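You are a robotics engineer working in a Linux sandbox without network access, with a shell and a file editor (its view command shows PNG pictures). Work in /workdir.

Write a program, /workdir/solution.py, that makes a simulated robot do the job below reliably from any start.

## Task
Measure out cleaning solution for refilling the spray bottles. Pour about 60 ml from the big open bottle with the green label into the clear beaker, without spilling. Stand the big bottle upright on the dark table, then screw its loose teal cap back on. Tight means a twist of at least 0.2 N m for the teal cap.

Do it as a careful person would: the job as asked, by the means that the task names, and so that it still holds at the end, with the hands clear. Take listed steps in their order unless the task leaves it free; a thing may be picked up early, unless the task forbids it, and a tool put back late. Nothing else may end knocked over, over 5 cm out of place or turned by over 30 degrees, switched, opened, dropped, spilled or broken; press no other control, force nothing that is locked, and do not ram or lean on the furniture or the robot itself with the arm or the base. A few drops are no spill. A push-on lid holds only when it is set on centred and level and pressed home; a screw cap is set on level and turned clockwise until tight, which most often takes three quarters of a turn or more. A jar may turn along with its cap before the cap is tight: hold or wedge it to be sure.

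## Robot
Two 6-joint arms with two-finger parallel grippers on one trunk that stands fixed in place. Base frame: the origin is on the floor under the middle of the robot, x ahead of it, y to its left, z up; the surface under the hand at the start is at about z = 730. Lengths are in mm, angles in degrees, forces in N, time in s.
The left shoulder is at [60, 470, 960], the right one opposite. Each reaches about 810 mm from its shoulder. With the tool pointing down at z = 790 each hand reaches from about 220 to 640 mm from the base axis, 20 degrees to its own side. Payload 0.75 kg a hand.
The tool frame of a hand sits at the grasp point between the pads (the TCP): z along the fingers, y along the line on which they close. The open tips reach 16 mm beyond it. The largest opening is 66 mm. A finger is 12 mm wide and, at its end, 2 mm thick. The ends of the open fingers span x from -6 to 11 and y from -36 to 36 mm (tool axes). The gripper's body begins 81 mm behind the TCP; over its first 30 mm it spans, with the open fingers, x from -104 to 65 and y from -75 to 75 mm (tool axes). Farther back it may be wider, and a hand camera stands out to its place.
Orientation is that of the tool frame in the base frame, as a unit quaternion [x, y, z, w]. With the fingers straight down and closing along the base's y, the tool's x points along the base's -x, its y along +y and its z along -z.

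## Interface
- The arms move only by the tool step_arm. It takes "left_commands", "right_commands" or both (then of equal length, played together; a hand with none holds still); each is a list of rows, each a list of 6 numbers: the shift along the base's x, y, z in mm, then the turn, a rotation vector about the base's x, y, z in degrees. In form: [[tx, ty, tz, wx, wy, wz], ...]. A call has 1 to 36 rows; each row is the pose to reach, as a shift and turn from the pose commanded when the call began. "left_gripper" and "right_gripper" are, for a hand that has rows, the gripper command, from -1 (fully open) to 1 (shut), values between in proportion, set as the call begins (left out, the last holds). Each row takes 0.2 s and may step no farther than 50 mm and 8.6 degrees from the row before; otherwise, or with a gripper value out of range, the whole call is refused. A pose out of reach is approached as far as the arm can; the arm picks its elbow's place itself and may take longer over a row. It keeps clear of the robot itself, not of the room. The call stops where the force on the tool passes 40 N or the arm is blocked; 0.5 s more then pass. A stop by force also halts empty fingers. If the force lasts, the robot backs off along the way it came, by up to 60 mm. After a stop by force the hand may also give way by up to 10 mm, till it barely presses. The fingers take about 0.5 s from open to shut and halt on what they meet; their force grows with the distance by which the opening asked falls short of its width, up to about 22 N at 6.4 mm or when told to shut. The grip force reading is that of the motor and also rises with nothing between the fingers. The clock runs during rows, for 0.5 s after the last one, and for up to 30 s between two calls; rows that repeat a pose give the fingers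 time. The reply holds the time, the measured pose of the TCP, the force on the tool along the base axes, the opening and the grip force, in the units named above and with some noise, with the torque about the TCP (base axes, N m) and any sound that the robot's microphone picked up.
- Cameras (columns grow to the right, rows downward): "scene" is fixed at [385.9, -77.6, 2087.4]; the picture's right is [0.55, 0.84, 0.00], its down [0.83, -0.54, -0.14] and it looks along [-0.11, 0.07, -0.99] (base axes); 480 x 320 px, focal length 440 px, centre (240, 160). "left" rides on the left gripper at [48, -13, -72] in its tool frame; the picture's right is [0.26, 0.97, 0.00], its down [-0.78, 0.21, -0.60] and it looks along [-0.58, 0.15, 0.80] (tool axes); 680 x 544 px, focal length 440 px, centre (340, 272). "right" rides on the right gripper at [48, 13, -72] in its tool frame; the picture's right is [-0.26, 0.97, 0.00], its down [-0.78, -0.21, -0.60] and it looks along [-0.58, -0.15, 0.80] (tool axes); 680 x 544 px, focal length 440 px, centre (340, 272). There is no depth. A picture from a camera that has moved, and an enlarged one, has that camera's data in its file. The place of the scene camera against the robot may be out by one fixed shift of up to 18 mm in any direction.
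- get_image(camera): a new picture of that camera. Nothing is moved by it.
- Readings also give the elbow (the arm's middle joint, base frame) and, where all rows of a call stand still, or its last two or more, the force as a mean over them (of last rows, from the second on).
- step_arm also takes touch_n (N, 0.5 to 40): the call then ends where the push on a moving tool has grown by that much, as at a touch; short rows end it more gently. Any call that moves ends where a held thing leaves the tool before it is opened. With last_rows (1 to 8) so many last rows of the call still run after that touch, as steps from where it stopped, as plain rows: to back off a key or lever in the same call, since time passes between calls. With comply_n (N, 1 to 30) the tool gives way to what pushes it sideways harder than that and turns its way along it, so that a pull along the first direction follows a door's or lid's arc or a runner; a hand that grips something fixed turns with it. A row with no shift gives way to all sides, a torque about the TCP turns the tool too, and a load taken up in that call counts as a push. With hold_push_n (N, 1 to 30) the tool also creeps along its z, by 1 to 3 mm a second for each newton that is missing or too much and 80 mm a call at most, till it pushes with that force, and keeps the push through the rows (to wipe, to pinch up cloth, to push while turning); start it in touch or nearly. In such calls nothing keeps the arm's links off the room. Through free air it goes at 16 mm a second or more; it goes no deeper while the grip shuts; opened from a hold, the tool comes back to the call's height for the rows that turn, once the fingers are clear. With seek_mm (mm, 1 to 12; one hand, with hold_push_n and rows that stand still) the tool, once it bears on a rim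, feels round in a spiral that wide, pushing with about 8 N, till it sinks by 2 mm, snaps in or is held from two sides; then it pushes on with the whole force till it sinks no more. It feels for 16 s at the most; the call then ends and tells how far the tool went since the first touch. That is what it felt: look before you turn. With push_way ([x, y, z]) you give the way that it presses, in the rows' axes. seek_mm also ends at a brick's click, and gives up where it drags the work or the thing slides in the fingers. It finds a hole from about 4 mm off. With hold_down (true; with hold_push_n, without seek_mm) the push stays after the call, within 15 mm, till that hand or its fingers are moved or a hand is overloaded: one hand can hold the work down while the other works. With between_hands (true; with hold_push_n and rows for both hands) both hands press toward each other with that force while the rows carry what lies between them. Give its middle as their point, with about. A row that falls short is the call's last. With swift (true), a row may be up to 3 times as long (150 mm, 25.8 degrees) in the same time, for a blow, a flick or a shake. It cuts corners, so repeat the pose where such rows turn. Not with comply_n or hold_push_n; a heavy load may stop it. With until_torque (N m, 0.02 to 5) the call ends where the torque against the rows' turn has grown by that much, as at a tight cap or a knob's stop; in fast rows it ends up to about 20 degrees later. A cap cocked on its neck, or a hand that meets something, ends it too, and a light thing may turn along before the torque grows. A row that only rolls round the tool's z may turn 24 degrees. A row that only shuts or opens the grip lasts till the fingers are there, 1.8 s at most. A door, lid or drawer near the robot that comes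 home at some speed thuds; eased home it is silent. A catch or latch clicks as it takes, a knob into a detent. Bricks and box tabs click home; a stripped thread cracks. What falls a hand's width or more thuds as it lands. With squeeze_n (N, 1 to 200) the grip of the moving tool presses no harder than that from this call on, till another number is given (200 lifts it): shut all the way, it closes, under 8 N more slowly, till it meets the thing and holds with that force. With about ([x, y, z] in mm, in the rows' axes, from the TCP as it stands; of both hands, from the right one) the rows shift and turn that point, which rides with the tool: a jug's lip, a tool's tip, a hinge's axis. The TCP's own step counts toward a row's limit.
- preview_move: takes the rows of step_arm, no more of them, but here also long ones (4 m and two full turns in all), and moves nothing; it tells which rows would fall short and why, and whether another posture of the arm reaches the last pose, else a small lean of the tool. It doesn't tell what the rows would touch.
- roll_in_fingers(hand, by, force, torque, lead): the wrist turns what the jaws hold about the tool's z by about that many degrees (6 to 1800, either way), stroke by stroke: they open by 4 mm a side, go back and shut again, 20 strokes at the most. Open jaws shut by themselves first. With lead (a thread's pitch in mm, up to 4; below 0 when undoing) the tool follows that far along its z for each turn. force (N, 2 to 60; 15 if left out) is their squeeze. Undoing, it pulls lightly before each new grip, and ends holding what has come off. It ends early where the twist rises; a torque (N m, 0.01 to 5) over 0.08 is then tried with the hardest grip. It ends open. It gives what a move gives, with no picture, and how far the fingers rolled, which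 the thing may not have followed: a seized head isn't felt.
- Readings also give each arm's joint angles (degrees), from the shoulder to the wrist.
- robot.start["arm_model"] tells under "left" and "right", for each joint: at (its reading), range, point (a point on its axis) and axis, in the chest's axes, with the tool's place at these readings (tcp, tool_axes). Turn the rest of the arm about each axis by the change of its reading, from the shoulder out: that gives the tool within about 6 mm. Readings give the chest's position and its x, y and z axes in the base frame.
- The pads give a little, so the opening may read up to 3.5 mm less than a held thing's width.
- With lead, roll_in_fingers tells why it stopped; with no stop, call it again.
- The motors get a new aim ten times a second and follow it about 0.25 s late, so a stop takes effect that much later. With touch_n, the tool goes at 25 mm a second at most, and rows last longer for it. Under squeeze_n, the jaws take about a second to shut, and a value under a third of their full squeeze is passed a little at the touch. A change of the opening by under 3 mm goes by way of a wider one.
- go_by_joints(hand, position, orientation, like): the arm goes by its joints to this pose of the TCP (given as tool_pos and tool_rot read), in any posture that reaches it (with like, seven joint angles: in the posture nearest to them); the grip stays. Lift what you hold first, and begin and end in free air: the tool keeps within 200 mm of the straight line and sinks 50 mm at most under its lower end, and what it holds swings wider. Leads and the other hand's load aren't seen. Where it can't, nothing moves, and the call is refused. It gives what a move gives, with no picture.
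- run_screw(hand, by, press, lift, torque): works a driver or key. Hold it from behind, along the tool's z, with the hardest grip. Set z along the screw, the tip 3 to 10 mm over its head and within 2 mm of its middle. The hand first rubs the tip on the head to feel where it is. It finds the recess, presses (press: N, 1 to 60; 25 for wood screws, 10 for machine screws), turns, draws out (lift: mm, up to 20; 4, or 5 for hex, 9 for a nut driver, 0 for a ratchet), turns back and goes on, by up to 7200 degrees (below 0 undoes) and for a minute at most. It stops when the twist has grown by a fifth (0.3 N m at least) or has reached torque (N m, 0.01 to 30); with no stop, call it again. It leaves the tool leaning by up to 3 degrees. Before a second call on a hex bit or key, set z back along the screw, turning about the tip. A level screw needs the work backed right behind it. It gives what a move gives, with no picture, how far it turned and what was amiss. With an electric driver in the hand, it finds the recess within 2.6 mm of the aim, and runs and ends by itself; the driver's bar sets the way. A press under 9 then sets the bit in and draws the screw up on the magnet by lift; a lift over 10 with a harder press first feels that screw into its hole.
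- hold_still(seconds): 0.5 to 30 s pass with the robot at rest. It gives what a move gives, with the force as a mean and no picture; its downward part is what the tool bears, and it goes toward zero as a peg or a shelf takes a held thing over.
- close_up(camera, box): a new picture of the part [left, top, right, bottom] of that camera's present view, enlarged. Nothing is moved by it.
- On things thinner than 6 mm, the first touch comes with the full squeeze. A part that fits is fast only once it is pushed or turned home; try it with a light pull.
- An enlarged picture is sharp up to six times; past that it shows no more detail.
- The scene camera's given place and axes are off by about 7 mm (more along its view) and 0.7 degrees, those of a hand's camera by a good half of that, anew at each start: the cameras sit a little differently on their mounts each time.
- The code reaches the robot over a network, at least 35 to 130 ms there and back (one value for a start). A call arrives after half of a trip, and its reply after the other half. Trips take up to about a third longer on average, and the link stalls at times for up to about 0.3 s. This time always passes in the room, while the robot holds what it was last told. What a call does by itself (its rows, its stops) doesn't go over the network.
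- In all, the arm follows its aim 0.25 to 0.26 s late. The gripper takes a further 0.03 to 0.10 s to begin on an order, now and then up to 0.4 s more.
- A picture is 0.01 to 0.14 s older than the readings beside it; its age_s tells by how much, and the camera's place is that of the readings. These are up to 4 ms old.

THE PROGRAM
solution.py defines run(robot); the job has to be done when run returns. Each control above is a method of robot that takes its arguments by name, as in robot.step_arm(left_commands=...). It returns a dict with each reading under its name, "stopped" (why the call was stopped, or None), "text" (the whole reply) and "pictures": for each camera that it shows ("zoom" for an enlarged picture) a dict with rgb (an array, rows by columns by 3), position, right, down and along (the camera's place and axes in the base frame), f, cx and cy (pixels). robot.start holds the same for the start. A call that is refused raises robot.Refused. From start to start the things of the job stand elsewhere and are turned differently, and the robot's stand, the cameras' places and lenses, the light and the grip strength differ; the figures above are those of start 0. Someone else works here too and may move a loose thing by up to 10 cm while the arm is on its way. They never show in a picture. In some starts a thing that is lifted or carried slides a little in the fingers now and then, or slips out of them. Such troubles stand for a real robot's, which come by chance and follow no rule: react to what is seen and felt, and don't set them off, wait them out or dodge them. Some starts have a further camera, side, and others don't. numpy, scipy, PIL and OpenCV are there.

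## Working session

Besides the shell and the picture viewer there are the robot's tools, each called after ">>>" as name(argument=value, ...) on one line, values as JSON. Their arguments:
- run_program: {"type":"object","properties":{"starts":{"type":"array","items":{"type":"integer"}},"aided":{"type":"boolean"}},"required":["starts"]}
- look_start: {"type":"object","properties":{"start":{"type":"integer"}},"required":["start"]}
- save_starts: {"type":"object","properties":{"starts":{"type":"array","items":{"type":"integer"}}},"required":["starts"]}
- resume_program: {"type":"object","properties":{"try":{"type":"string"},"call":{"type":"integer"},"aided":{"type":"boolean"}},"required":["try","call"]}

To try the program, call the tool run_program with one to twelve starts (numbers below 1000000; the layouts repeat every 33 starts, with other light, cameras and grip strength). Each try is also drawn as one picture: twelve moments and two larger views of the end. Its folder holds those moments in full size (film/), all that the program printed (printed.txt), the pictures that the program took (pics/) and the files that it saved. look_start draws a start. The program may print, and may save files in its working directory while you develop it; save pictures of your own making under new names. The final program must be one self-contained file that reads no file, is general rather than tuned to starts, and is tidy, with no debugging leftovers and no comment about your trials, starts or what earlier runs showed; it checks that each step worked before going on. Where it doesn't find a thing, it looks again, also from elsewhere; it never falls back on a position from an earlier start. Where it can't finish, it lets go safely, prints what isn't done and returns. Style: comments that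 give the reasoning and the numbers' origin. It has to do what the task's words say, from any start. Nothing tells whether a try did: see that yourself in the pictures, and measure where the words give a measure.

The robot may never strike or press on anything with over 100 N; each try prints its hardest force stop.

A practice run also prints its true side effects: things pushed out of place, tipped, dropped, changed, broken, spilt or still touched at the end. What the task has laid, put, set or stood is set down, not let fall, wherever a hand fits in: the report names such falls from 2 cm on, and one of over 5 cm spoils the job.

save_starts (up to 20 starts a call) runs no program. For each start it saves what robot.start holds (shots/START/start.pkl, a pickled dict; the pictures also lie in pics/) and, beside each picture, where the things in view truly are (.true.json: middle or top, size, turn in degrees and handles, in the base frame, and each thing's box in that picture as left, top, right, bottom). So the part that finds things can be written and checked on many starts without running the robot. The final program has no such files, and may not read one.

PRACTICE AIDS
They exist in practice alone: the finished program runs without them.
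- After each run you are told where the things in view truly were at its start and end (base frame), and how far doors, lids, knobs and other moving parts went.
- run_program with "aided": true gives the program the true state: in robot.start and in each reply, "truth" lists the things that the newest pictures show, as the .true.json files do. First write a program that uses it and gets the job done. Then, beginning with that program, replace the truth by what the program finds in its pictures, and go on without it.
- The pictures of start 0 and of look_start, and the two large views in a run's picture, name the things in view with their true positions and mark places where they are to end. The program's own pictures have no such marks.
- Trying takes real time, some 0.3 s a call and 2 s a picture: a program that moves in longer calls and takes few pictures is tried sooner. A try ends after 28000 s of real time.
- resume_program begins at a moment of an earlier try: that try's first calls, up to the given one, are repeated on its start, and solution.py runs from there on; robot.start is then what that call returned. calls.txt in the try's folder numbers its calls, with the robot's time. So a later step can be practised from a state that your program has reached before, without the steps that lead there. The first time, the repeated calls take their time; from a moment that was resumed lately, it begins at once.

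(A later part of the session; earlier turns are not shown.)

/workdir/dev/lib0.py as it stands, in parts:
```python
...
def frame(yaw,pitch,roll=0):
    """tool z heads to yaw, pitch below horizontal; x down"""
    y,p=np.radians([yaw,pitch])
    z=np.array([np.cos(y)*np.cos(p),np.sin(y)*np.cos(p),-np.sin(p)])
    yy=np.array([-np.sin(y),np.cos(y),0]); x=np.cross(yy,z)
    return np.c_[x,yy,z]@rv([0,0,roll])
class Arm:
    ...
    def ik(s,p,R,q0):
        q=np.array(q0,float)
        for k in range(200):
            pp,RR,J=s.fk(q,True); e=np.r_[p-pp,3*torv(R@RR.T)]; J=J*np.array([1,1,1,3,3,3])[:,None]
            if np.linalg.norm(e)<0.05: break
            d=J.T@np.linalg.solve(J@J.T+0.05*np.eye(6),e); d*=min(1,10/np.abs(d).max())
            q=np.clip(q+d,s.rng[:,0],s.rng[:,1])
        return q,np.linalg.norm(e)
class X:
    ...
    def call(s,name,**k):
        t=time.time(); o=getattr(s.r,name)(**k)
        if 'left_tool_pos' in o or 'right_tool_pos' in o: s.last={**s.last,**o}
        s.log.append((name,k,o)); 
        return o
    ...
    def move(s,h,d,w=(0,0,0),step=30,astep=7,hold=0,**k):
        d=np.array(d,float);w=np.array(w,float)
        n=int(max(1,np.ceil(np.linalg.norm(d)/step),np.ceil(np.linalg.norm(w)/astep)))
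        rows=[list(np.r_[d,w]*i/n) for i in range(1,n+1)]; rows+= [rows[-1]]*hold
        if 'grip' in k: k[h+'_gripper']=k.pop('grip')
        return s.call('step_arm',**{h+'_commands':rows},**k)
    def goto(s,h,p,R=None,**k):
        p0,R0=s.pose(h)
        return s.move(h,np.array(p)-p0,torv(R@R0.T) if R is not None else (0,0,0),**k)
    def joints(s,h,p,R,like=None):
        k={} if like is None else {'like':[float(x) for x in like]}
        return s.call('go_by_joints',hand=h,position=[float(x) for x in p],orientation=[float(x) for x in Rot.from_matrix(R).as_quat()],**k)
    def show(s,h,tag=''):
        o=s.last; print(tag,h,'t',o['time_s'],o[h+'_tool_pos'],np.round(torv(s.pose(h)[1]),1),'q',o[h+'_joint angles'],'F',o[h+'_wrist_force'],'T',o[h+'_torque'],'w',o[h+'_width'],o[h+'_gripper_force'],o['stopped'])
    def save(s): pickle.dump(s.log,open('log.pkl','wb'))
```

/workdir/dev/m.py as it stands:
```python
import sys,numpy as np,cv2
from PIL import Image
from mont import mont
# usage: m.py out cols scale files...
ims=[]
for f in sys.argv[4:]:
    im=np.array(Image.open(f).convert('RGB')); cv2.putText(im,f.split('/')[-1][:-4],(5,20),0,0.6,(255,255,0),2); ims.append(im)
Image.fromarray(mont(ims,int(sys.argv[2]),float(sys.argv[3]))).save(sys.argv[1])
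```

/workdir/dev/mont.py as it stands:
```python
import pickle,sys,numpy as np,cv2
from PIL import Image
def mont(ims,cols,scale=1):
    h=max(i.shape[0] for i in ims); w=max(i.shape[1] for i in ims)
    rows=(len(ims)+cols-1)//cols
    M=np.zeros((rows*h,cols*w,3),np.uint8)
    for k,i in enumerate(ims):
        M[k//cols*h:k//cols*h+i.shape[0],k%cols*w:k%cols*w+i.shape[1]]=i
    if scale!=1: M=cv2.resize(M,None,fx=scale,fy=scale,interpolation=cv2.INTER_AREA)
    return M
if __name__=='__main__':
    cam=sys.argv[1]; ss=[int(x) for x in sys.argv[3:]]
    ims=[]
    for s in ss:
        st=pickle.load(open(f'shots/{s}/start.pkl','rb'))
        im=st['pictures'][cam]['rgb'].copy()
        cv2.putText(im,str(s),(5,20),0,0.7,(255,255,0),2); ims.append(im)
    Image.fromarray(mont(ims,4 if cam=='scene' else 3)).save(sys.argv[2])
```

View /tmp/a.png

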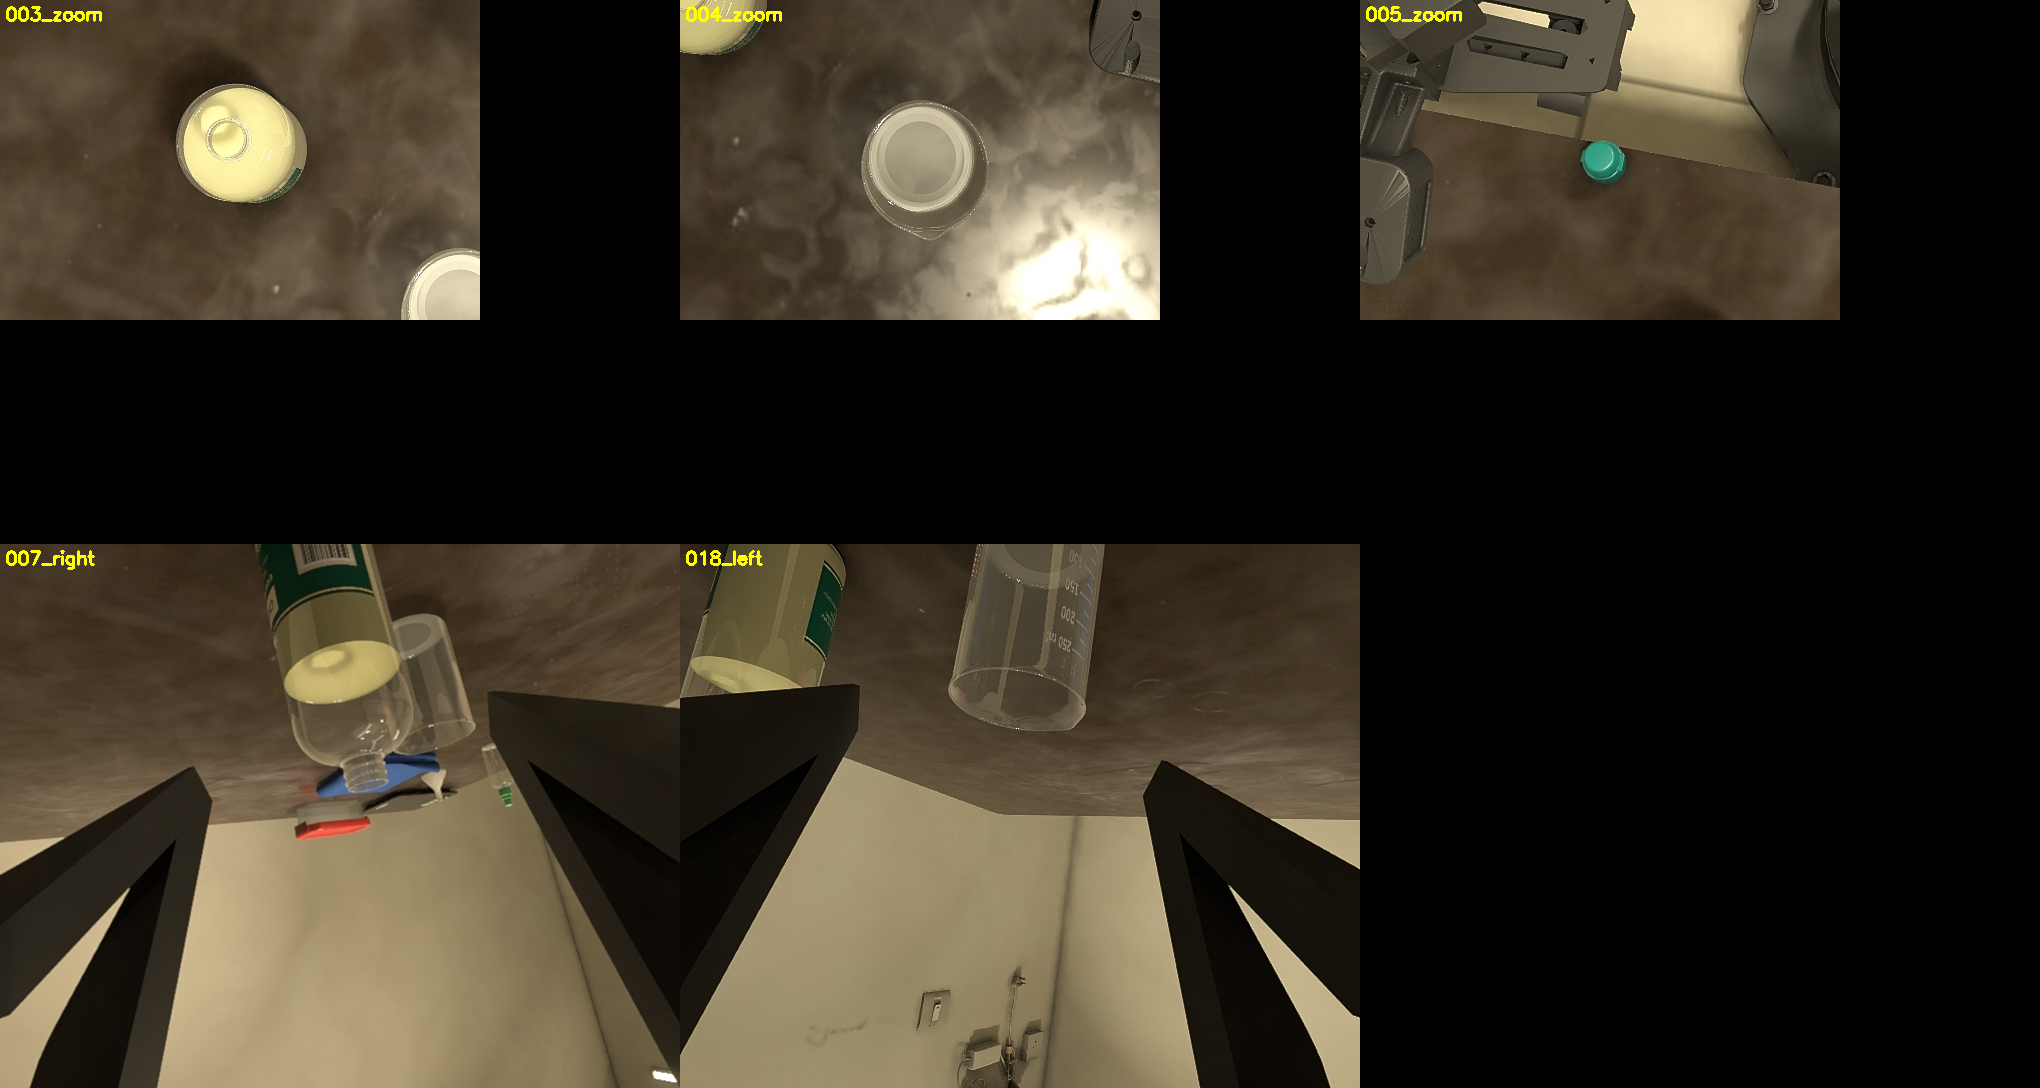

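```bash
cd /workdir; cat > dev/chk.py <<'E'
import json,pickle,numpy as np
from lib0 import *
def proj(c,P):
    d=np.array(P)-c['position']; z=d@c['along']
    return np.array([c['cx']+c['f']*(d@c['right'])/z,c['cy']+c['f']*(d@c['down'])/z]),z
for s in range(0,40):
    st=pickle.load(open(f'shots/{s}/start.pkl','rb'))
    out=[]
    for cam in('scene','right','left'):
        c=st['pictures'][cam]; H,W=c['rgb'].shape[:2]
        for t in json.load(open(f'shots/{s}/pics/000_{cam}.true.json'))['things']:
            if 'box' in t and t['name'] in(('teal cap','lab beaker') if cam!='right' else ('teal cap','white spray button')):
                b=t['box']
                if min(b)<2 or b[2]>W-2 or b[3]>H-2: continue
                u,z=proj(c,t['centre']); e=np.array([b[0]+b[2],b[1]+b[3]])/2-u
                out.append(f"{cam[0]}:{t['name'][:1]} {np.round(e*z/c['f']).astype(int)}mm" +(f" {np.round(np.degrees(e/c['f']),1)}" if cam!='scene' else ''))
    R=Rot.from_quat(st['right_tool_rot']).as_matrix(); c=st['pictures']['right']
    print(s,'f',c['f'],np.round(R.T@(c['position']-st['right_tool_pos']),1),np.round(R.T@c['along'],3),' | '.join(out))
E
PYTHONPATH=dev python3 dev/chk.py
```

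```text
0 f 439.5 [ 48.6  14.7 -71. ] [-0.578 -0.153  0.802] s:l [10 12]mm | r:w [25  2]mm [3.4 0.2] | r:t [27  7]mm [3.7 0.9] | l:l [18 -9]mm [ 3.1 -1.5]
1 f 439.5 [ 47.1  14.2 -71.4] [-0.578 -0.152  0.802] s:l [  0 -14]mm | r:t [ 2 -5]mm [ 0.4 -0.8] | l:l [-20   0]mm [-3.  0.]
2 f 439.5 [ 47.8  11.3 -71. ] [-0.577 -0.153  0.802] s:l [ 13 -14]mm | r:w [-15 -21]mm [-2.8 -4. ] | l:l [ 1 16]mm [0.1 2.3]
3 f 439.5 [ 49.   11.4 -71.4] [-0.578 -0.154  0.802] s:l [ 22 -10]mm | r:t [7 3]mm [0.9 0.5] | r:w [15 13]mm [2.  1.7] | l:l [-16 -15]mm [-1.8 -1.7] | l:t [-19 -32]mm [-2.6 -4.3]
4 f 439.5 [ 46.9  13.3 -71.5] [-0.577 -0.154  0.802] s:l [ -5 -16]mm | r:w [-21  11]mm [-3.1  1.6] | l:l [-17  21]mm [-3.   3.7]
5 f 439.5 [ 50.3  13.  -70.7] [-0.577 -0.153  0.802] s:l [ 3 16]mm | r:t [34 20]mm [4.1 2.4] | l:l [ 4 10]mm [0.5 1.3]
6 f 439.5 [ 49.2  14.4 -71.1] [-0.577 -0.154  0.802] s:l [-4  4]mm | r:w [  6 -10]mm [ 1.  -1.9] | l:l [ 0 10]mm [-0.   1.8]
7 f 439.5 [ 48.9  10.8 -71.2] [-0.578 -0.153  0.802] s:l [13  2]mm | r:w [7 8]mm [1.  1.1] | r:t [ 0 15]mm [-0.1  2.1] | l:l [-10   1]mm [-1.2  0.2]
8 f 439.5 [ 49.2  11.  -71. ] [-0.577 -0.152  0.802] s:l [23 -2]mm | r:w [-3 22]mm [-0.4  2.9] | r:t [-12  26]mm [-1.7  3.6] | l:l [17 18]mm [2.1 2.2] | l:t [27  3]mm [3.9 0.5]
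9 f 439.5 [ 48.3  14.  -71.5] [-0.578 -0.154  0.801] s:l [-20   6]mm | r:w [ 18 -22]mm [ 2.7 -3.2] | r:t [ 16 -27]mm [ 2.4 -4.2] | l:l [ -9 -10]mm [-1.4 -1.6]
10 f 439.5 [ 50.1  12.9 -71.3] [-0.577 -0.153  0.802] s:l [13 -4]mm | r:w [5 9]mm [0.6 1.2] | r:t [ 5 14]mm [0.7 1.9]
11 f 439.5 [ 48.8  11.2 -71.1] [-0.577 -0.153  0.802] s:l [ 4 -7]mm | r:t [ -1 -12]mm [-0.1 -1.5] | l:l [2 4]mm [0.3 0.5]
12 f 439.5 [ 49.   13.8 -71.4] [-0.575 -0.153  0.804] s:l [0 6]mm | r:t [-5  5]mm [-0.8  0.7] | r:w [5 8]mm [0.8 1.3] | l:l [ 1 14]mm [0.1 1.9]
13 f 439.5 [ 48.9  14.5 -71.3] [-0.578 -0.153  0.801] s:l [16  3]mm | r:t [-11 -26]mm [-1.4 -3.2] | r:w [-22 -25]mm [-2.7 -3.1] | l:l [-27  17]mm [-3.5  2.2]
14 f 439.5 [ 48.1  14.9 -71.5] [-0.577 -0.153  0.802] s:l [  4 -13]mm | r:t [-9 -7]mm [-1.4 -1. ] | r:w [-9 -5]mm [-1.2 -0.7]
15 f 439.5 [ 47.5  11.1 -71.1] [-0.576 -0.154  0.803] s:l [ 9 -4]mm | s:t [ 2 -1]mm | r:w [-7 -1]mm [-0.9 -0.2] | r:t [-4  3]mm [-0.7  0.5] | l:l [23 -5]mm [ 3.3 -0.8]
16 f 439.5 [ 46.9  13.6 -71.3] [-0.576 -0.153  0.803] s:l [ 1 -1]mm | r:w [  0 -20]mm [-0. -4.] | l:l [11 -8]mm [ 1.9 -1.4]
17 f 439.5 [ 48.1  14.5 -71.3] [-0.576 -0.155  0.803] s:l [10  5]mm | r:t [ 1 -6]mm [ 0.1 -0.8] | l:l [-15 -27]mm [-1.7 -3.1]
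18 f 439.5 [ 50.   13.9 -71.2] [-0.578 -0.154  0.801] s:l [-4 10]mm | r:t [-12   7]mm [-1.4  0.8] | l:l [-27 -36]mm [-3.1 -4.1]
19 f 439.5 [ 47.5  11.7 -71.4] [-0.578 -0.153  0.802] s:l [10 -7]mm | r:t [7 6]mm [0.9 0.8] | r:w [8 5]mm [1.1 0.6] | l:l [-6 -4]mm [-0.8 -0.6]
20 f 439.5 [ 49.1  11.7 -71.2] [-0.577 -0.153  0.802] s:l [13 -3]mm | r:w [  2 -23]mm [ 0.3 -3.5] | r:t [ 13 -21]mm [ 2.  -3.3] | l:l [20  4]mm [3.4 0.7]
21 f 439.5 [ 46.4  12.6 -71.2] [-0.576 -0.153  0.803] s:l [ -7 -22]mm | r:t [ 0 -7]mm [-0.  -1.1] | r:w [ 5 -5]mm [ 0.8 -0.7]
22 f 439.5 [ 47.4  10.9 -71.1] [-0.576 -0.152  0.803] s:l [1 3]mm | r:t [-23 -33]mm [-2.8 -4.1] | r:w [-22 -25]mm [-2.7 -3. ] | l:l [-21  13]mm [-3.1  1.8]
23 f 439.5 [ 47.3  12.1 -71.5] [-0.576 -0.151  0.803] s:l [-8 -7]mm | r:t [-5 18]mm [-0.7  2.4] | l:l [  5 -24]mm [ 0.6 -2.8]
24 f 439.5 [ 48.5  11.2 -71.6] [-0.575 -0.151  0.804] s:l [25  1]mm | r:t [-22 -19]mm [-2.8 -2.4] | l:l [ 5 20]mm [0.9 3.2]
25 f 439.5 [ 47.8  10.8 -71.3] [-0.577 -0.153  0.802] s:l [-1 -3]mm | r:t [-32 -21]mm [-3.6 -2.3] | l:l [  3 -19]mm [ 0.3 -2.2]
26 f 439.5 [ 46.6  13.1 -71.4] [-0.576 -0.154  0.803] s:l [-5 -6]mm | r:w [  7 -17]mm [ 0.9 -2.4] | l:l [-4  4]mm [-0.6  0.7]
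27 f 439.5 [ 47.3  12.1 -71.5] [-0.579 -0.152  0.801] s:l [3 1]mm | r:t [  3 -13]mm [ 0.3 -1.5] | r:w [11 -1]mm [ 1.3 -0.1] | l:l [-14  -9]mm [-2.  -1.3]
28 f 439.5 [ 49.   14.6 -71.2] [-0.577 -0.153  0.802] s:l [9 4]mm | r:t [ 6 -6]mm [ 0.8 -0.8] | l:l [  7 -14]mm [ 1.1 -2.1]
29 f 439.5 [ 46.9  14.3 -71.4] [-0.576 -0.153  0.803] s:l [-7  8]mm | r:t [-8  6]mm [-1.3  1. ] | l:l [14  2]mm [2.4 0.3]
30 f 439.5 [ 50.   12.4 -71.3] [-0.577 -0.154  0.802] s:l [ 4 -2]mm | r:t [ 12 -16]mm [ 1.9 -2.4] | r:w [ 26 -10]mm [ 3.8 -1.4] | l:l [10  4]mm [1.3 0.6]
31 f 439.5 [ 49.2  11.  -71.6] [-0.577 -0.152  0.802] s:l [11 -1]mm | s:t [ 2 -3]mm | r:w [  7 -17]mm [ 0.9 -2.1] | r:t [ 12 -22]mm [ 1.5 -3. ] | l:l [-14   5]mm [-2.   0.8]
32 f 439.5 [ 47.6  14.6 -71.2] [-0.578 -0.152  0.802] s:l [-6  1]mm | r:w [-2  5]mm [-0.4  1. ] | l:l [ 0 40]mm [-0.1  5.7]
33 f 439.5 [ 46.7  13.3 -71.5] [-0.579 -0.154  0.801] s:l [-1 -8]mm | r:w [27  6]mm [3.8 0.9] | r:t [25 15]mm [3.6 2.2] | l:l [24 -4]mm [ 3.5 -0.6]
34 f 439.5 [ 46.7  12.  -71.4] [-0.576 -0.151  0.803] s:l [16  5]mm | r:t [ 1 -9]mm [ 0.2 -1.4] | l:l [-18   0]mm [-2.7 -0. ]
35 f 439.5 [ 46.9  12.8 -71.7] [-0.576 -0.155  0.803] s:l [-1 -6]mm | l:l [ 6 12]mm [1.  2.1]
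36 f 439.5 [ 48.   11.4 -71.4] [-0.576 -0.153  0.803] s:l [13 -3]mm | r:w [11 15]mm [1.8 2.4] | r:t [ 2 11]mm [0.4 1.9] | l:l [-15 -18]mm [-2.  -2.4]
37 f 439.5 [ 49.8  11.4 -71.1] [-0.578 -0.15   0.802] s:l [ -4 -11]mm | r:w [-16   1]mm [-4.1  0.3] | l:l [-18  23]mm [-2.7  3.4]
38 f 439.5 [ 49.5  11.8 -71.6] [-0.577 -0.153  0.802] s:l [-3 10]mm | r:t [17 24]mm [2.2 3.1] | r:w [29 27]mm [3.8 3.5] | l:l [ 4 15]mm [0.5 1.9]
39 f 439.5 [ 50.   12.8 -71.5] [-0.576 -0.154  0.803] s:l [14 -2]mm | r:w [  1 -11]mm [ 0.3 -2.6] | l:l [ 6 11]mm [0.8 1.5]
```

```bash
cd /workdir
cat > solution.py <<'E'
import sys; sys.path.insert(0,'/workdir/dev')
from lib0 import *
def run(robot):
    x=X(robot)
    try: go(x)
    finally: x.save()
def go(x):
    T={t['name']:t for t in x.r.start['truth']}
    B=np.array(T['solution bottle']['centre']);K=np.array(T['lab beaker']['centre'])
    rng=np.random.default_rng(0)
    for h,sy in(('left',470),('right',-470)):
        sg=np.sign(sy)
        x.joints(h,[300,sy,1100],frame(0,90)); x.show(h,'park')
    for i in range(4):
        for j in range(3):
            x.call('close_up',camera='scene',box=[i*120,j*106,i*120+120,j*106+80+26])
    for h,sy,P in(('left',470,K),('right',-470,B)):
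        sg=np.sign(sy); A=x.arm[h]
        n=0
        while n<22:
            p=np.array([rng.uniform(330,600),sg*rng.uniform(-50,300),rng.uniform(950,1080)])
            yaw0=np.degrees(np.arctan2(p[1]-sy,p[0]-60))
            R=frame(yaw0+rng.uniform(-50,50),rng.uniform(75,125),rng.uniform(-70,70))
            q,e=A.ik(p,R,[45,20,0,70,0,90,0])
            if e>0.5: continue
            try: x.joints(h,p,R,q)
            except x.r.Refused as ex: print('refused',ex); continue
            x.call('hold_still',seconds=0.5); x.show(h,str(np.round(q)))
            x.call('get_image',camera=h); n+=1
        yaw=np.degrees(np.arctan2(P[1]-sy,P[0]-60))
        first=True
        for pitch,dist,z in((25,170,900),(35,150,850),(35,100,820),(25,150,810),(25,90,810),(15,150,820),(15,70,820)):
            R=frame(yaw,pitch); p=np.r_[P[:2]-dist*np.array([np.cos(np.radians(yaw)),np.sin(np.radians(yaw))]),z]
            q,e=A.ik(p,R,[45,20,0,130,0,-40,0]); print('plan',np.round(q),e)
            if first: x.joints(h,p+[0,0,80],R,q); first=False
            o=x.goto(h,p,R,hold=2); x.show(h,str(np.round(p)))
            x.call('get_image',camera=h)
        x.move(h,[-40,sg*40,0]);x.move(h,[0,0,150])
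        x.joints(h,[300,sy,1100],frame(0,90),[0,0,0,70,0,100,0]); x.show(h,'park')
        for g in(-0.5,0,0.5,1):
            x.move(h,[0,0,0],hold=4,grip=g); x.show(h); x.call('get_image',camera=h)
E
```

```text
(no output)
```

>>> run_program(starts=[8], aided=true)

```text
start 8: the program ran to its end; ended at 187 s after 198 calls; force stops 0; side effects: none; picture: runs/005_start8/film.png
truly, at the start (base frame, mm): solution bottle middle [540.0, -95.0, 808.0], turned 31.0 degrees; lab beaker middle [523.0, 115.0, 777.0], turned 165.0 degrees; dark table top [650.0, 92.0, 730.0], turned -180.0 degrees; white spray button middle [512.0, -231.0, 839.0], slid to -0.0 (shut 0.0, open 5.0); white spray head middle [512.0, -231.0, 807.0], turned 70.0 degrees; flip lid of the solution bottle middle [400.0, -76.0, 750.0], turned to -0.0 degrees (shut 0.0, open 150.0); teal cap middle [400.0, -76.0, 740.0], turned -180.0 degrees; pink spray button middle [583.0, -258.0, 837.0], slid to -0.0 (shut 0.0, open 5.0); white-topped spray bottle middle [512.0, -231.0, 777.0], turned 70.0 degrees; pink spray head middle [583.0, -258.0, 805.0], turned -140.0 degrees; dip tube of the white head middle [511.0, -227.0, 756.0], turned to -0.1 degrees (shut -32.0, open 32.0); purple spray button middle [639.0, -249.0, 837.0], slid to -0.0 (shut 0.0, open 5.0); pink-topped spray bottle middle [583.0, -258.0, 776.0], turned -140.0 degrees; purple spray head middle [639.0, -249.0, 805.0], turned -30.0 degrees
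truly, at the end (base frame, mm): solution bottle middle [540.0, -95.0, 808.0], turned 31.0 degrees; lab beaker middle [523.0, 115.0, 777.0], turned 165.0 degrees; dark table top [650.0, 92.0, 730.0], turned -180.0 degrees; blue spray button middle [520.0, 450.0, 837.0], slid to -0.0 (shut 0.0, open 5.0); blue spray head middle [520.0, 450.0, 805.0], turned 0.0 degrees; blue-topped spray bottle middle [520.0, 450.0, 776.0], turned 0.0 degrees; white spray button middle [516.0, -232.0, 839.0], slid to -0.0 (shut 0.0, open 5.0); white spray head middle [516.0, -232.0, 807.0], turned 68.0 degrees; pink spray button middle [583.0, -258.0, 837.0], slid to -0.0 (shut 0.0, open 5.0); pink spray head middle [583.0, -258.0, 805.0], turned -140.0 degrees
truly, parts that move: white spray button slides from 0 (shut) to 5 (open) mm: -0 at the start, -0 to -0 on the way, -0 at the end; flip lid of the solution bottle turns from 0 (shut) to 150 (open) degrees: -0 at the start, -0 to -0 on the way, -0 at the end; pink spray button slides from 0 (shut) to 5 (open) mm: -0 at the start, -0 to -0 on the way, -0 at the end; dip tube of the white head turns from -32 (shut) to 32 (open) degrees: -0.1 at the start, -0.1 to -0.1 on the way, -0.1 at the end; purple spray button slides from 0 (shut) to 5 (open) mm: -0 at the start, -0 to -0 on the way, -0 at the end; blue spray button slides from 0 (shut) to 5 (open) mm: -0 at the start, -0 to -0 on the way, -0 at the end; green spray button slides from 0 (shut) to 5 (open) mm: -0 at the start, -0 to -0 on the way, -0 at the end; dip tube of the green head turns from -32 (shut) to 32 (open) degrees: -0.1 at the start, -0.1 to -0.1 on the way, -0.1 at the end
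141.  -0. -35.  -0.] 0.015037605300554277
[ 406. -200.  900.] right t 164.8 [405.9, -200.7, 912.1] [-37.2 108.4  24.6] q [37.9, 8.2, 0.0, 141.1, -0.1, -36.2, 0.0] F [1.9, 3.2, 7.5] T [-0.2, 0.41, -0.07] w 65.8 0.1 None
plan [ 38.  18.   0. 133.  -0. -26.  -0.] 0.012050283481958473
[ 422. -187.  850.] right t 166.5 [419.0, -192.0, 844.5] [-41.4 120.   21.1] q [37.7, 18.4, 0.0, 133.7, -0.5, -26.5, 0.1] F [-9.4, -8.0, 4.3] T [0.17, -0.35, 0.1] w 65.8 0.0 None
plan [ 38.  29.   0. 121.  -0. -25.   0.] 0.037457030674427405
[ 461. -157.  820.] right t 168.1 [459.3, -157.9, 820.7] [-41.  119.9  21. ] q [38.2, 28.2, 0.0, 121.9, 1.2, -24.7, -0.9] F [-8.6, -8.9, 4.7] T [0.09, -0.15, 0.07] w 65.8 0.0 None
plan [ 38.  31.   0. 135.  -0. -51.  -0.] 0.0032701901194246816
[ 422. -187.  810.] right t 169.6 [425.5, -181.0, 814.3] [-38.1 109.3  24.8] q [38.2, 31.1, 0.0, 133.8, -0.3, -50.6, 0.2] F [3.8, 4.5, 6.1] T [-0.26, 0.32, -0.04] w 65.8 0.1 None
plan [ 38.  35.   0. 122.  -0. -42.  -0.] 0.016245404589347492
[ 469. -150.  810.] right t 171.0 [465.8, -152.6, 807.4] [-37.6 110.8  23.9] q [38.1, 35.1, 0.0, 122.6, 0.4, -42.1, 0.0] F [-8.0, -7.9, 6.1] T [0.18, -0.22, 0.05] w 65.8 0.0 None
plan [ 38.  36.   0. 136.  -0. -67.  -0.] 0.007420935134821115
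[ 422. -187.  820.] right t 172.5 [428.1, -184.1, 822.2] [-34.8  99.7  26.8] q [37.6, 36.1, 0.0, 134.8, -0.7, -66.7, -0.2] F [4.1, 6.3, 5.7] T [-0.25, 0.33, -0.13] w 65.8 0.0 None
plan [ 38.  40.   0. 119.  -0. -54.  -0.] 0.0004750514309440641
[ 485. -138.  820.] right t 174.2 [479.9, -142.1, 814.7] [-34.7 101.3  25.9] q [38.2, 40.2, 0.0, 120.1, 0.6, -54.5, -0.5] F [-9.2, -8.6, 6.4] T [0.18, -0.29, 0.08] w 65.8 0.0 None
park right t 180.1 [302.0, -469.2, 1090.4] [  -0.  -178.1    0.2] q [0.2, -20.6, 0.0, 105.2, -0.1, 97.4, 0.1] F [0.4, 1.7, -9.3] T [-0.1, -0.31, -0.05] w 65.8 0.0 None
 right t 181.8 [301.3, -470.0, 1091.9] [  -0.  -178.4    0.2] q [0.1, -20.9, 0.0, 105.1, -0.1, 97.4, 0.0] F [2.0, 1.4, -5.6] T [-0.1, -0.09, -0.04] w 50.0 0.1 None
 right t 183.7 [301.0, -470.1, 1092.4] [  -0.  -178.4    0.2] q [0.0, -21.0, 0.0, 105.1, 0.0, 97.5, 0.0] F [2.7, 0.8, -5.6] T [-0.03, -0.33, -0.01] w 33.1 0.2 None
 right t 185.5 [301.1, -470.0, 1093.1] [  -0.  -178.5   -0. ] q [0.0, -21.0, 0.0, 105.0, 0.0, 97.5, 0.0] F [-0.2, 1.2, -5.1] T [-0.1, -0.13, -0.04] w 16.9 0.1 None
 right t 187.4 [301.1, -470.0, 1093.5] [  -0.  -178.6   -0. ] q [0.0, -21.0, 0.0, 104.9, 0.0, 97.6, 0.0] F [1.7, -0.2, -4.1] T [-0.08, -0.19, 0.03] w 0.1 24.6 None
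```

```bash
cd /workdir/runs/005_start8; grep -v plan printed.txt | cut -c1-210 | sed -n 1,16p; ls pics | grep png | tr '\n' ' '; cd pics;  python3 /workdir/dev/m.py /tmp/a.png 4 0.75 $(ls *right.png | tail -11) $(ls *left.png | tail -8 | head -1)
```

```text
park left t 1.9 [304.6, 469.2, 1094.9] [  -0.  -178.9   -0.2] q [0.3, -20.6, 0.0, 104.3, -0.1, 97.4, 0.2] F [12.2, -2.2, 5.6] T [0.1, -0.31, 0.02] w 65.9 0.0 None
park right t 3.7 [303.2, -469.1, 1095.2] [  -0.2 -178.7   -0. ] q [0.2, -20.7, 0.0, 104.3, 0.0, 97.7, 0.3] F [11.3, 0.9, 8.6] T [-0.06, 0.35, -0.03] w 65.8 0.1 None
[ 51.  49.   0.  36. -11. 111. -57.] left t 8.1 [410.6, 99.6, 947.7] [-129.1  -99.2  -13.7] q [50.5, 49.1, 0.0, 36.2, -10.7, 110.9, -56.9] F [-18.9, 23.7, -5.3] T [-0.28, -0.13, -0.06] w 65.9 0.1 None
[ 29.  32.   0.  42.  -3. 119.  11.] left t 11.1 [465.3, 258.4, 1050.2] [ -24.6 -163.9  -12.2] q [28.9, 34.7, 0.0, 41.9, -3.5, 119.3, 10.4] F [27.3, -15.3, 9.1] T [0.1, 0.04, -0.02] w 65.9 0.0 None
[ 43.  20.   0.  68. -11. 118.  38.] left t 13.6 [355.9, 239.6, 1036.6] [  -3.3 -160.6  -38.8] q [43.1, 22.6, 0.0, 68.5, -11.0, 117.9, 38.0] F [16.7, -14.4, 4.0] T [0.13, 0.31, 0.04] w 65.9 0.0 None
[ 35.  13.   0.  87.  -9.  94. -94.] left t 17.5 [384.3, 278.2, 983.1] [-146.5  -68.2   -0.3] q [35.5, 15.2, 0.0, 86.6, -9.3, 94.2, -93.9] F [13.9, -10.8, 1.6] T [0.2, 0.13, 0.06] w 65.9 0.0 None
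[ 26.  26.   0.  63.  -2. 107. -76.] left t 19.9 [447.0, 284.1, 1010.1] [-128.1 -102.7    7.3] q [26.6, 26.1, 0.0, 64.2, -2.1, 106.1, -76.3] F [-18.1, 8.3, -6.0] T [-0.06, -0.32, -0.04] w 65.9 0.0 None
[37. 16.  0. 72. -7. 85. 14.] left t 23.0 [444.0, 206.2, 1023.4] [ 35.5 169.9   6.4] q [37.3, 18.6, 0.0, 72.1, -6.6, 85.5, 13.9] F [14.4, -10.6, 3.1] T [0.15, 0.33, 0.04] w 65.9 0.0 None
[ 28.   5.   0.  83.   5. 100.  68.] left t 25.7 [373.3, 287.8, 1052.9] [  57.5 -160.4   -6.5] q [27.9, 7.0, 0.0, 83.2, 4.2, 99.4, 67.6] F [15.3, -8.5, 3.6] T [-0.1, -0.33, -0.03] w 65.9 0.0 None
[ 22.  45.   0.  35.   0. 107. -57.] left t 29.2 [544.8, 272.8, 978.3] [-109.1 -133.5    4.1] q [22.0, 45.5, 0.0, 35.3, 0.4, 107.4, -56.5] F [-26.8, 9.2, -8.2] T [-0.11, -0.05, 0.03] w 65.9 0.1 None
[ 50.  16.   0.  78. -14. 103.  26.] left t 32.2 [342.9, 204.8, 1014.6] [ -34.5 -167.2  -33.1] q [49.9, 17.9, 0.0, 77.5, -13.5, 103.0, 25.7] F [13.7, -15.5, 3.1] T [0.11, 0.31, 0.05] w 65.9 0.1 None
[ 46.  39.   0.  27.  -0. 112.  42.] left t 35.2 [422.9, 99.3, 1073.0] [  5.5 178.3  -1.4] q [45.8, 39.8, 0.0, 26.4, -0.4, 112.0, 42.0] F [0.0, -1.2, 3.9] T [-0.17, -0.32, 0.02] w 65.9 0.0 None
[ 27.  19.   0.  84.   3.  82. -16.] left t 38.5 [439.0, 268.3, 937.3] [ -61.5 -161.1    2.9] q [26.8, 21.7, 0.0, 84.1, 2.7, 81.7, -15.6] F [17.0, -8.8, -0.7] T [0.22, 0.21, 0.01] w 65.9 0.0 None
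[ 55.  24.   0.  75.  -0.  79. -13.] left t 41.0 [331.2, 80.9, 954.4] [100.6 148.9   0.2] q [55.2, 24.5, 0.0, 76.0, -0.3, 79.3, -12.9] F [-8.0, 13.2, -2.1] T [0.23, 0.29, 0.03] w 65.9 0.0 None
[ 24.  15.   0.  72.   0.  92. -70.] left t 43.7 [463.1, 291.1, 1029.0] [-130.6 -121.8    1.6] q [23.8, 17.4, 0.0, 72.5, 0.3, 91.7, -70.2] F [5.9, -2.6, -4.3] T [0.07, -0.02, 0.04] w 65.9 0.0 None
[28. 10.  0. 85. -1. 80.  5.] left t 46.9 [438.9, 269.4, 1006.4] [ 37.  173.2  -0.4] q [28.2, 12.1, 0.0, 84.6, -0.7, 80.5, 4.1] F [17.2, -8.7, 4.1] T [0.22, 0.27, -0.01] w 65.9 0.1 None
000_left.png 000_right.png 000_scene.png 003_zoom.png 004_zoom.png 005_zoom.png 006_zoom.png 007_zoom.png 008_zoom.png 009_zoom.png 010_zoom.png 011_zoom.png 012_zoom.png 013_zoom.png 014_zoom.png 018_left.png 021_left.png 025_left.png 028_left.png 032_left.png 035_left.png 039_left.png 042_left.png 046_left.png 049_left.png 053_left.png 056_left.png 060_left.png 063_left.png 067_left.png 070_left.png 074_left.png 077_left.png 081_left.png 084_left.png 088_left.png 091_left.png 095_left.png 097_left.png 099_left.png 102_left.png 104_left.png 106_left.png 108_left.png 115_left.png 117_left.png 119_left.png 122_left.png 125_right.png 129_right.png 132_right.png 136_right.png 139_right.png 142_right.png 146_right.png 149_right.png 152_right.png 156_right.png 159_right.png 163_right.png 166_right.png 170_right.png 173_right.png 176_right.png 180_right.png 183_right.png 186_right.png 190_right.png 193_right.png 196_right.png 200_right.png 202_right.png 204_right.png 206_right.png 208_right.png 211_right.png 213_right.png 219_right.png 221_right.png 223_right.png 225_right.png 
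```

View /tmp/a.png

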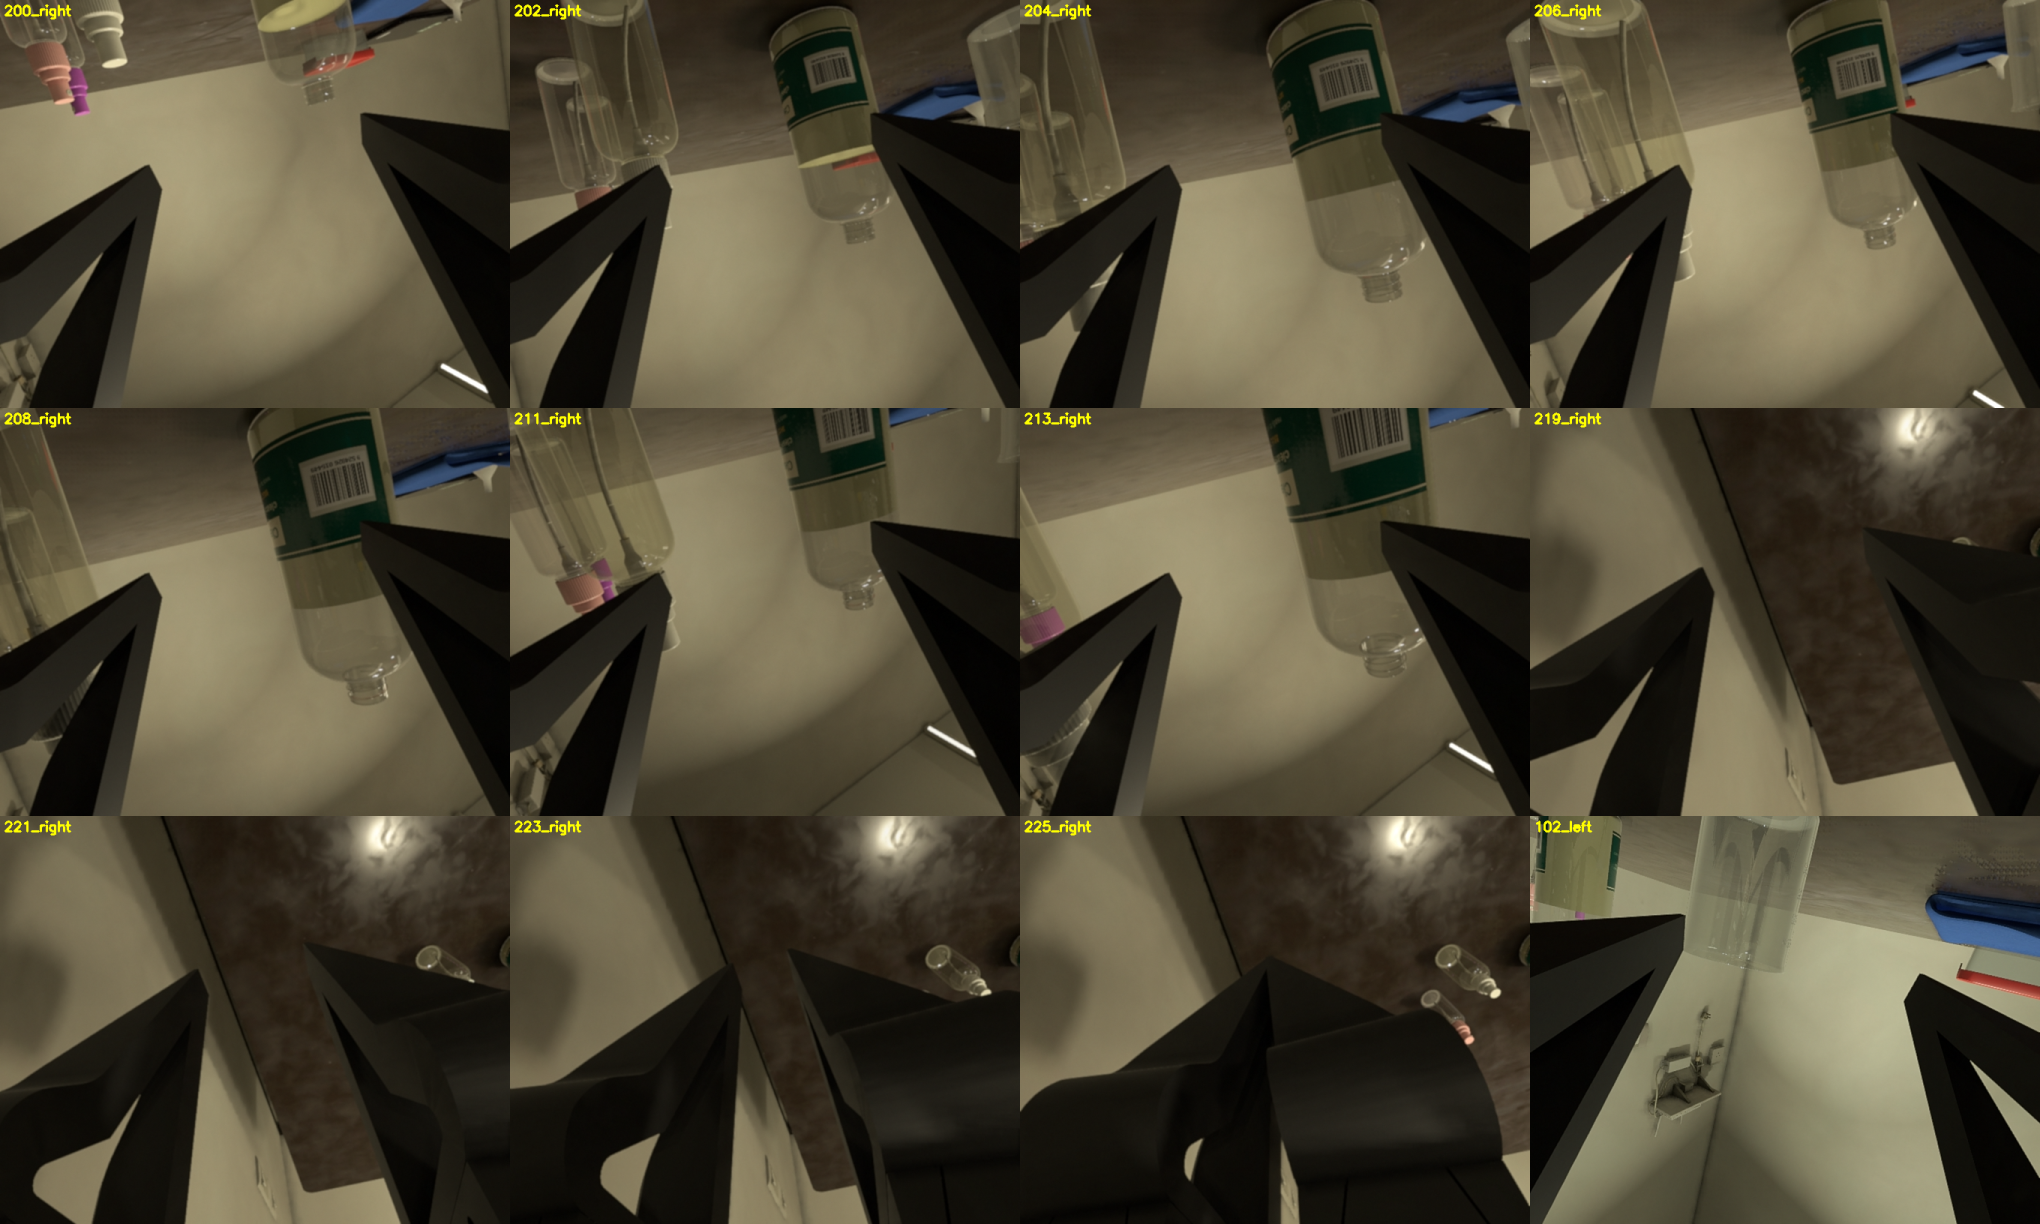

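```bash
cd /workdir; cat > dev/ortho.py <<'E'
import pickle,numpy as np,cv2
from lib0 import *
from PIL import Image
def KR(c):
    K=np.array([[c['f'],0,c['cx']-0.5],[0,c['f'],c['cy']-0.5],[0,0,1]]); R=np.array([c['right'],c['down'],c['along']])
    U,S,V=np.linalg.svd(R); return K,U@V,np.array(c['position'],float)
X0,Y0,NX,NY=200,-520,900,1230
def ortho(c,s=1.0,z=730,img=None):
    K,R,p=KR(c)
    M=K@R@np.array([[0,s,X0-p[0]],[s,0,Y0-p[1]],[0,0,z-p[2]]])
    img=c['rgb'] if img is None else img
    sz=(int(NY/s),int(NX/s))
    o=cv2.warpPerspective(img,M,sz,flags=cv2.INTER_LINEAR|cv2.WARP_INVERSE_MAP)
    yy,xx=np.mgrid[:sz[1],:sz[0]]; w=M[2,0]*xx+M[2,1]*yy+M[2,2]
    m=cv2.warpPerspective(np.ones(img.shape[:2],np.uint8),M,sz,flags=cv2.INTER_NEAREST|cv2.WARP_INVERSE_MAP)>0
    m&=w>0; o[~m]=0
    return o,m
if __name__=='__main__':
    L=pickle.load(open('runs/005_start8/log.pkl','rb'))
    Z=[o['pictures']['zoom'] for n,k,o in L if n=='close_up']
    O=np.zeros((NX,NY,3),np.uint8)
    for c in Z:
        o,m=ortho(c); m=cv2.erode(m.astype(np.uint8),np.ones((3,3)))>0; O[m]=o[m]
    P=[o['pictures']['left'] for n,k,o in L if n=='get_image' and k['camera']=='left']
    def hp(o):
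        g=np.log(o.astype(np.float32).sum(2)+10); return np.clip(128+900*(cv2.GaussianBlur(g,(0,0),1.2)-cv2.GaussianBlur(g,(0,0),6)),0,255).astype(np.uint8)
    a=ortho(P[2])[0]
    Image.fromarray(np.vstack([np.hstack([O[:600,200:1100],a[:600,200:1100]]),np.dstack([np.hstack([hp(O)[:600,200:1100],hp(a)[:600,200:1100]])]*3)])).save('/tmp/a.png')
E
PYTHONPATH=dev python3 dev/ortho.py
```

```text
Traceback (most recent call last):
  File "/workdir/dev/ortho.py", line 1, in <module>
    import pickle,numpy as np,cv2
ModuleNotFoundError: No module named 'cv2'
```

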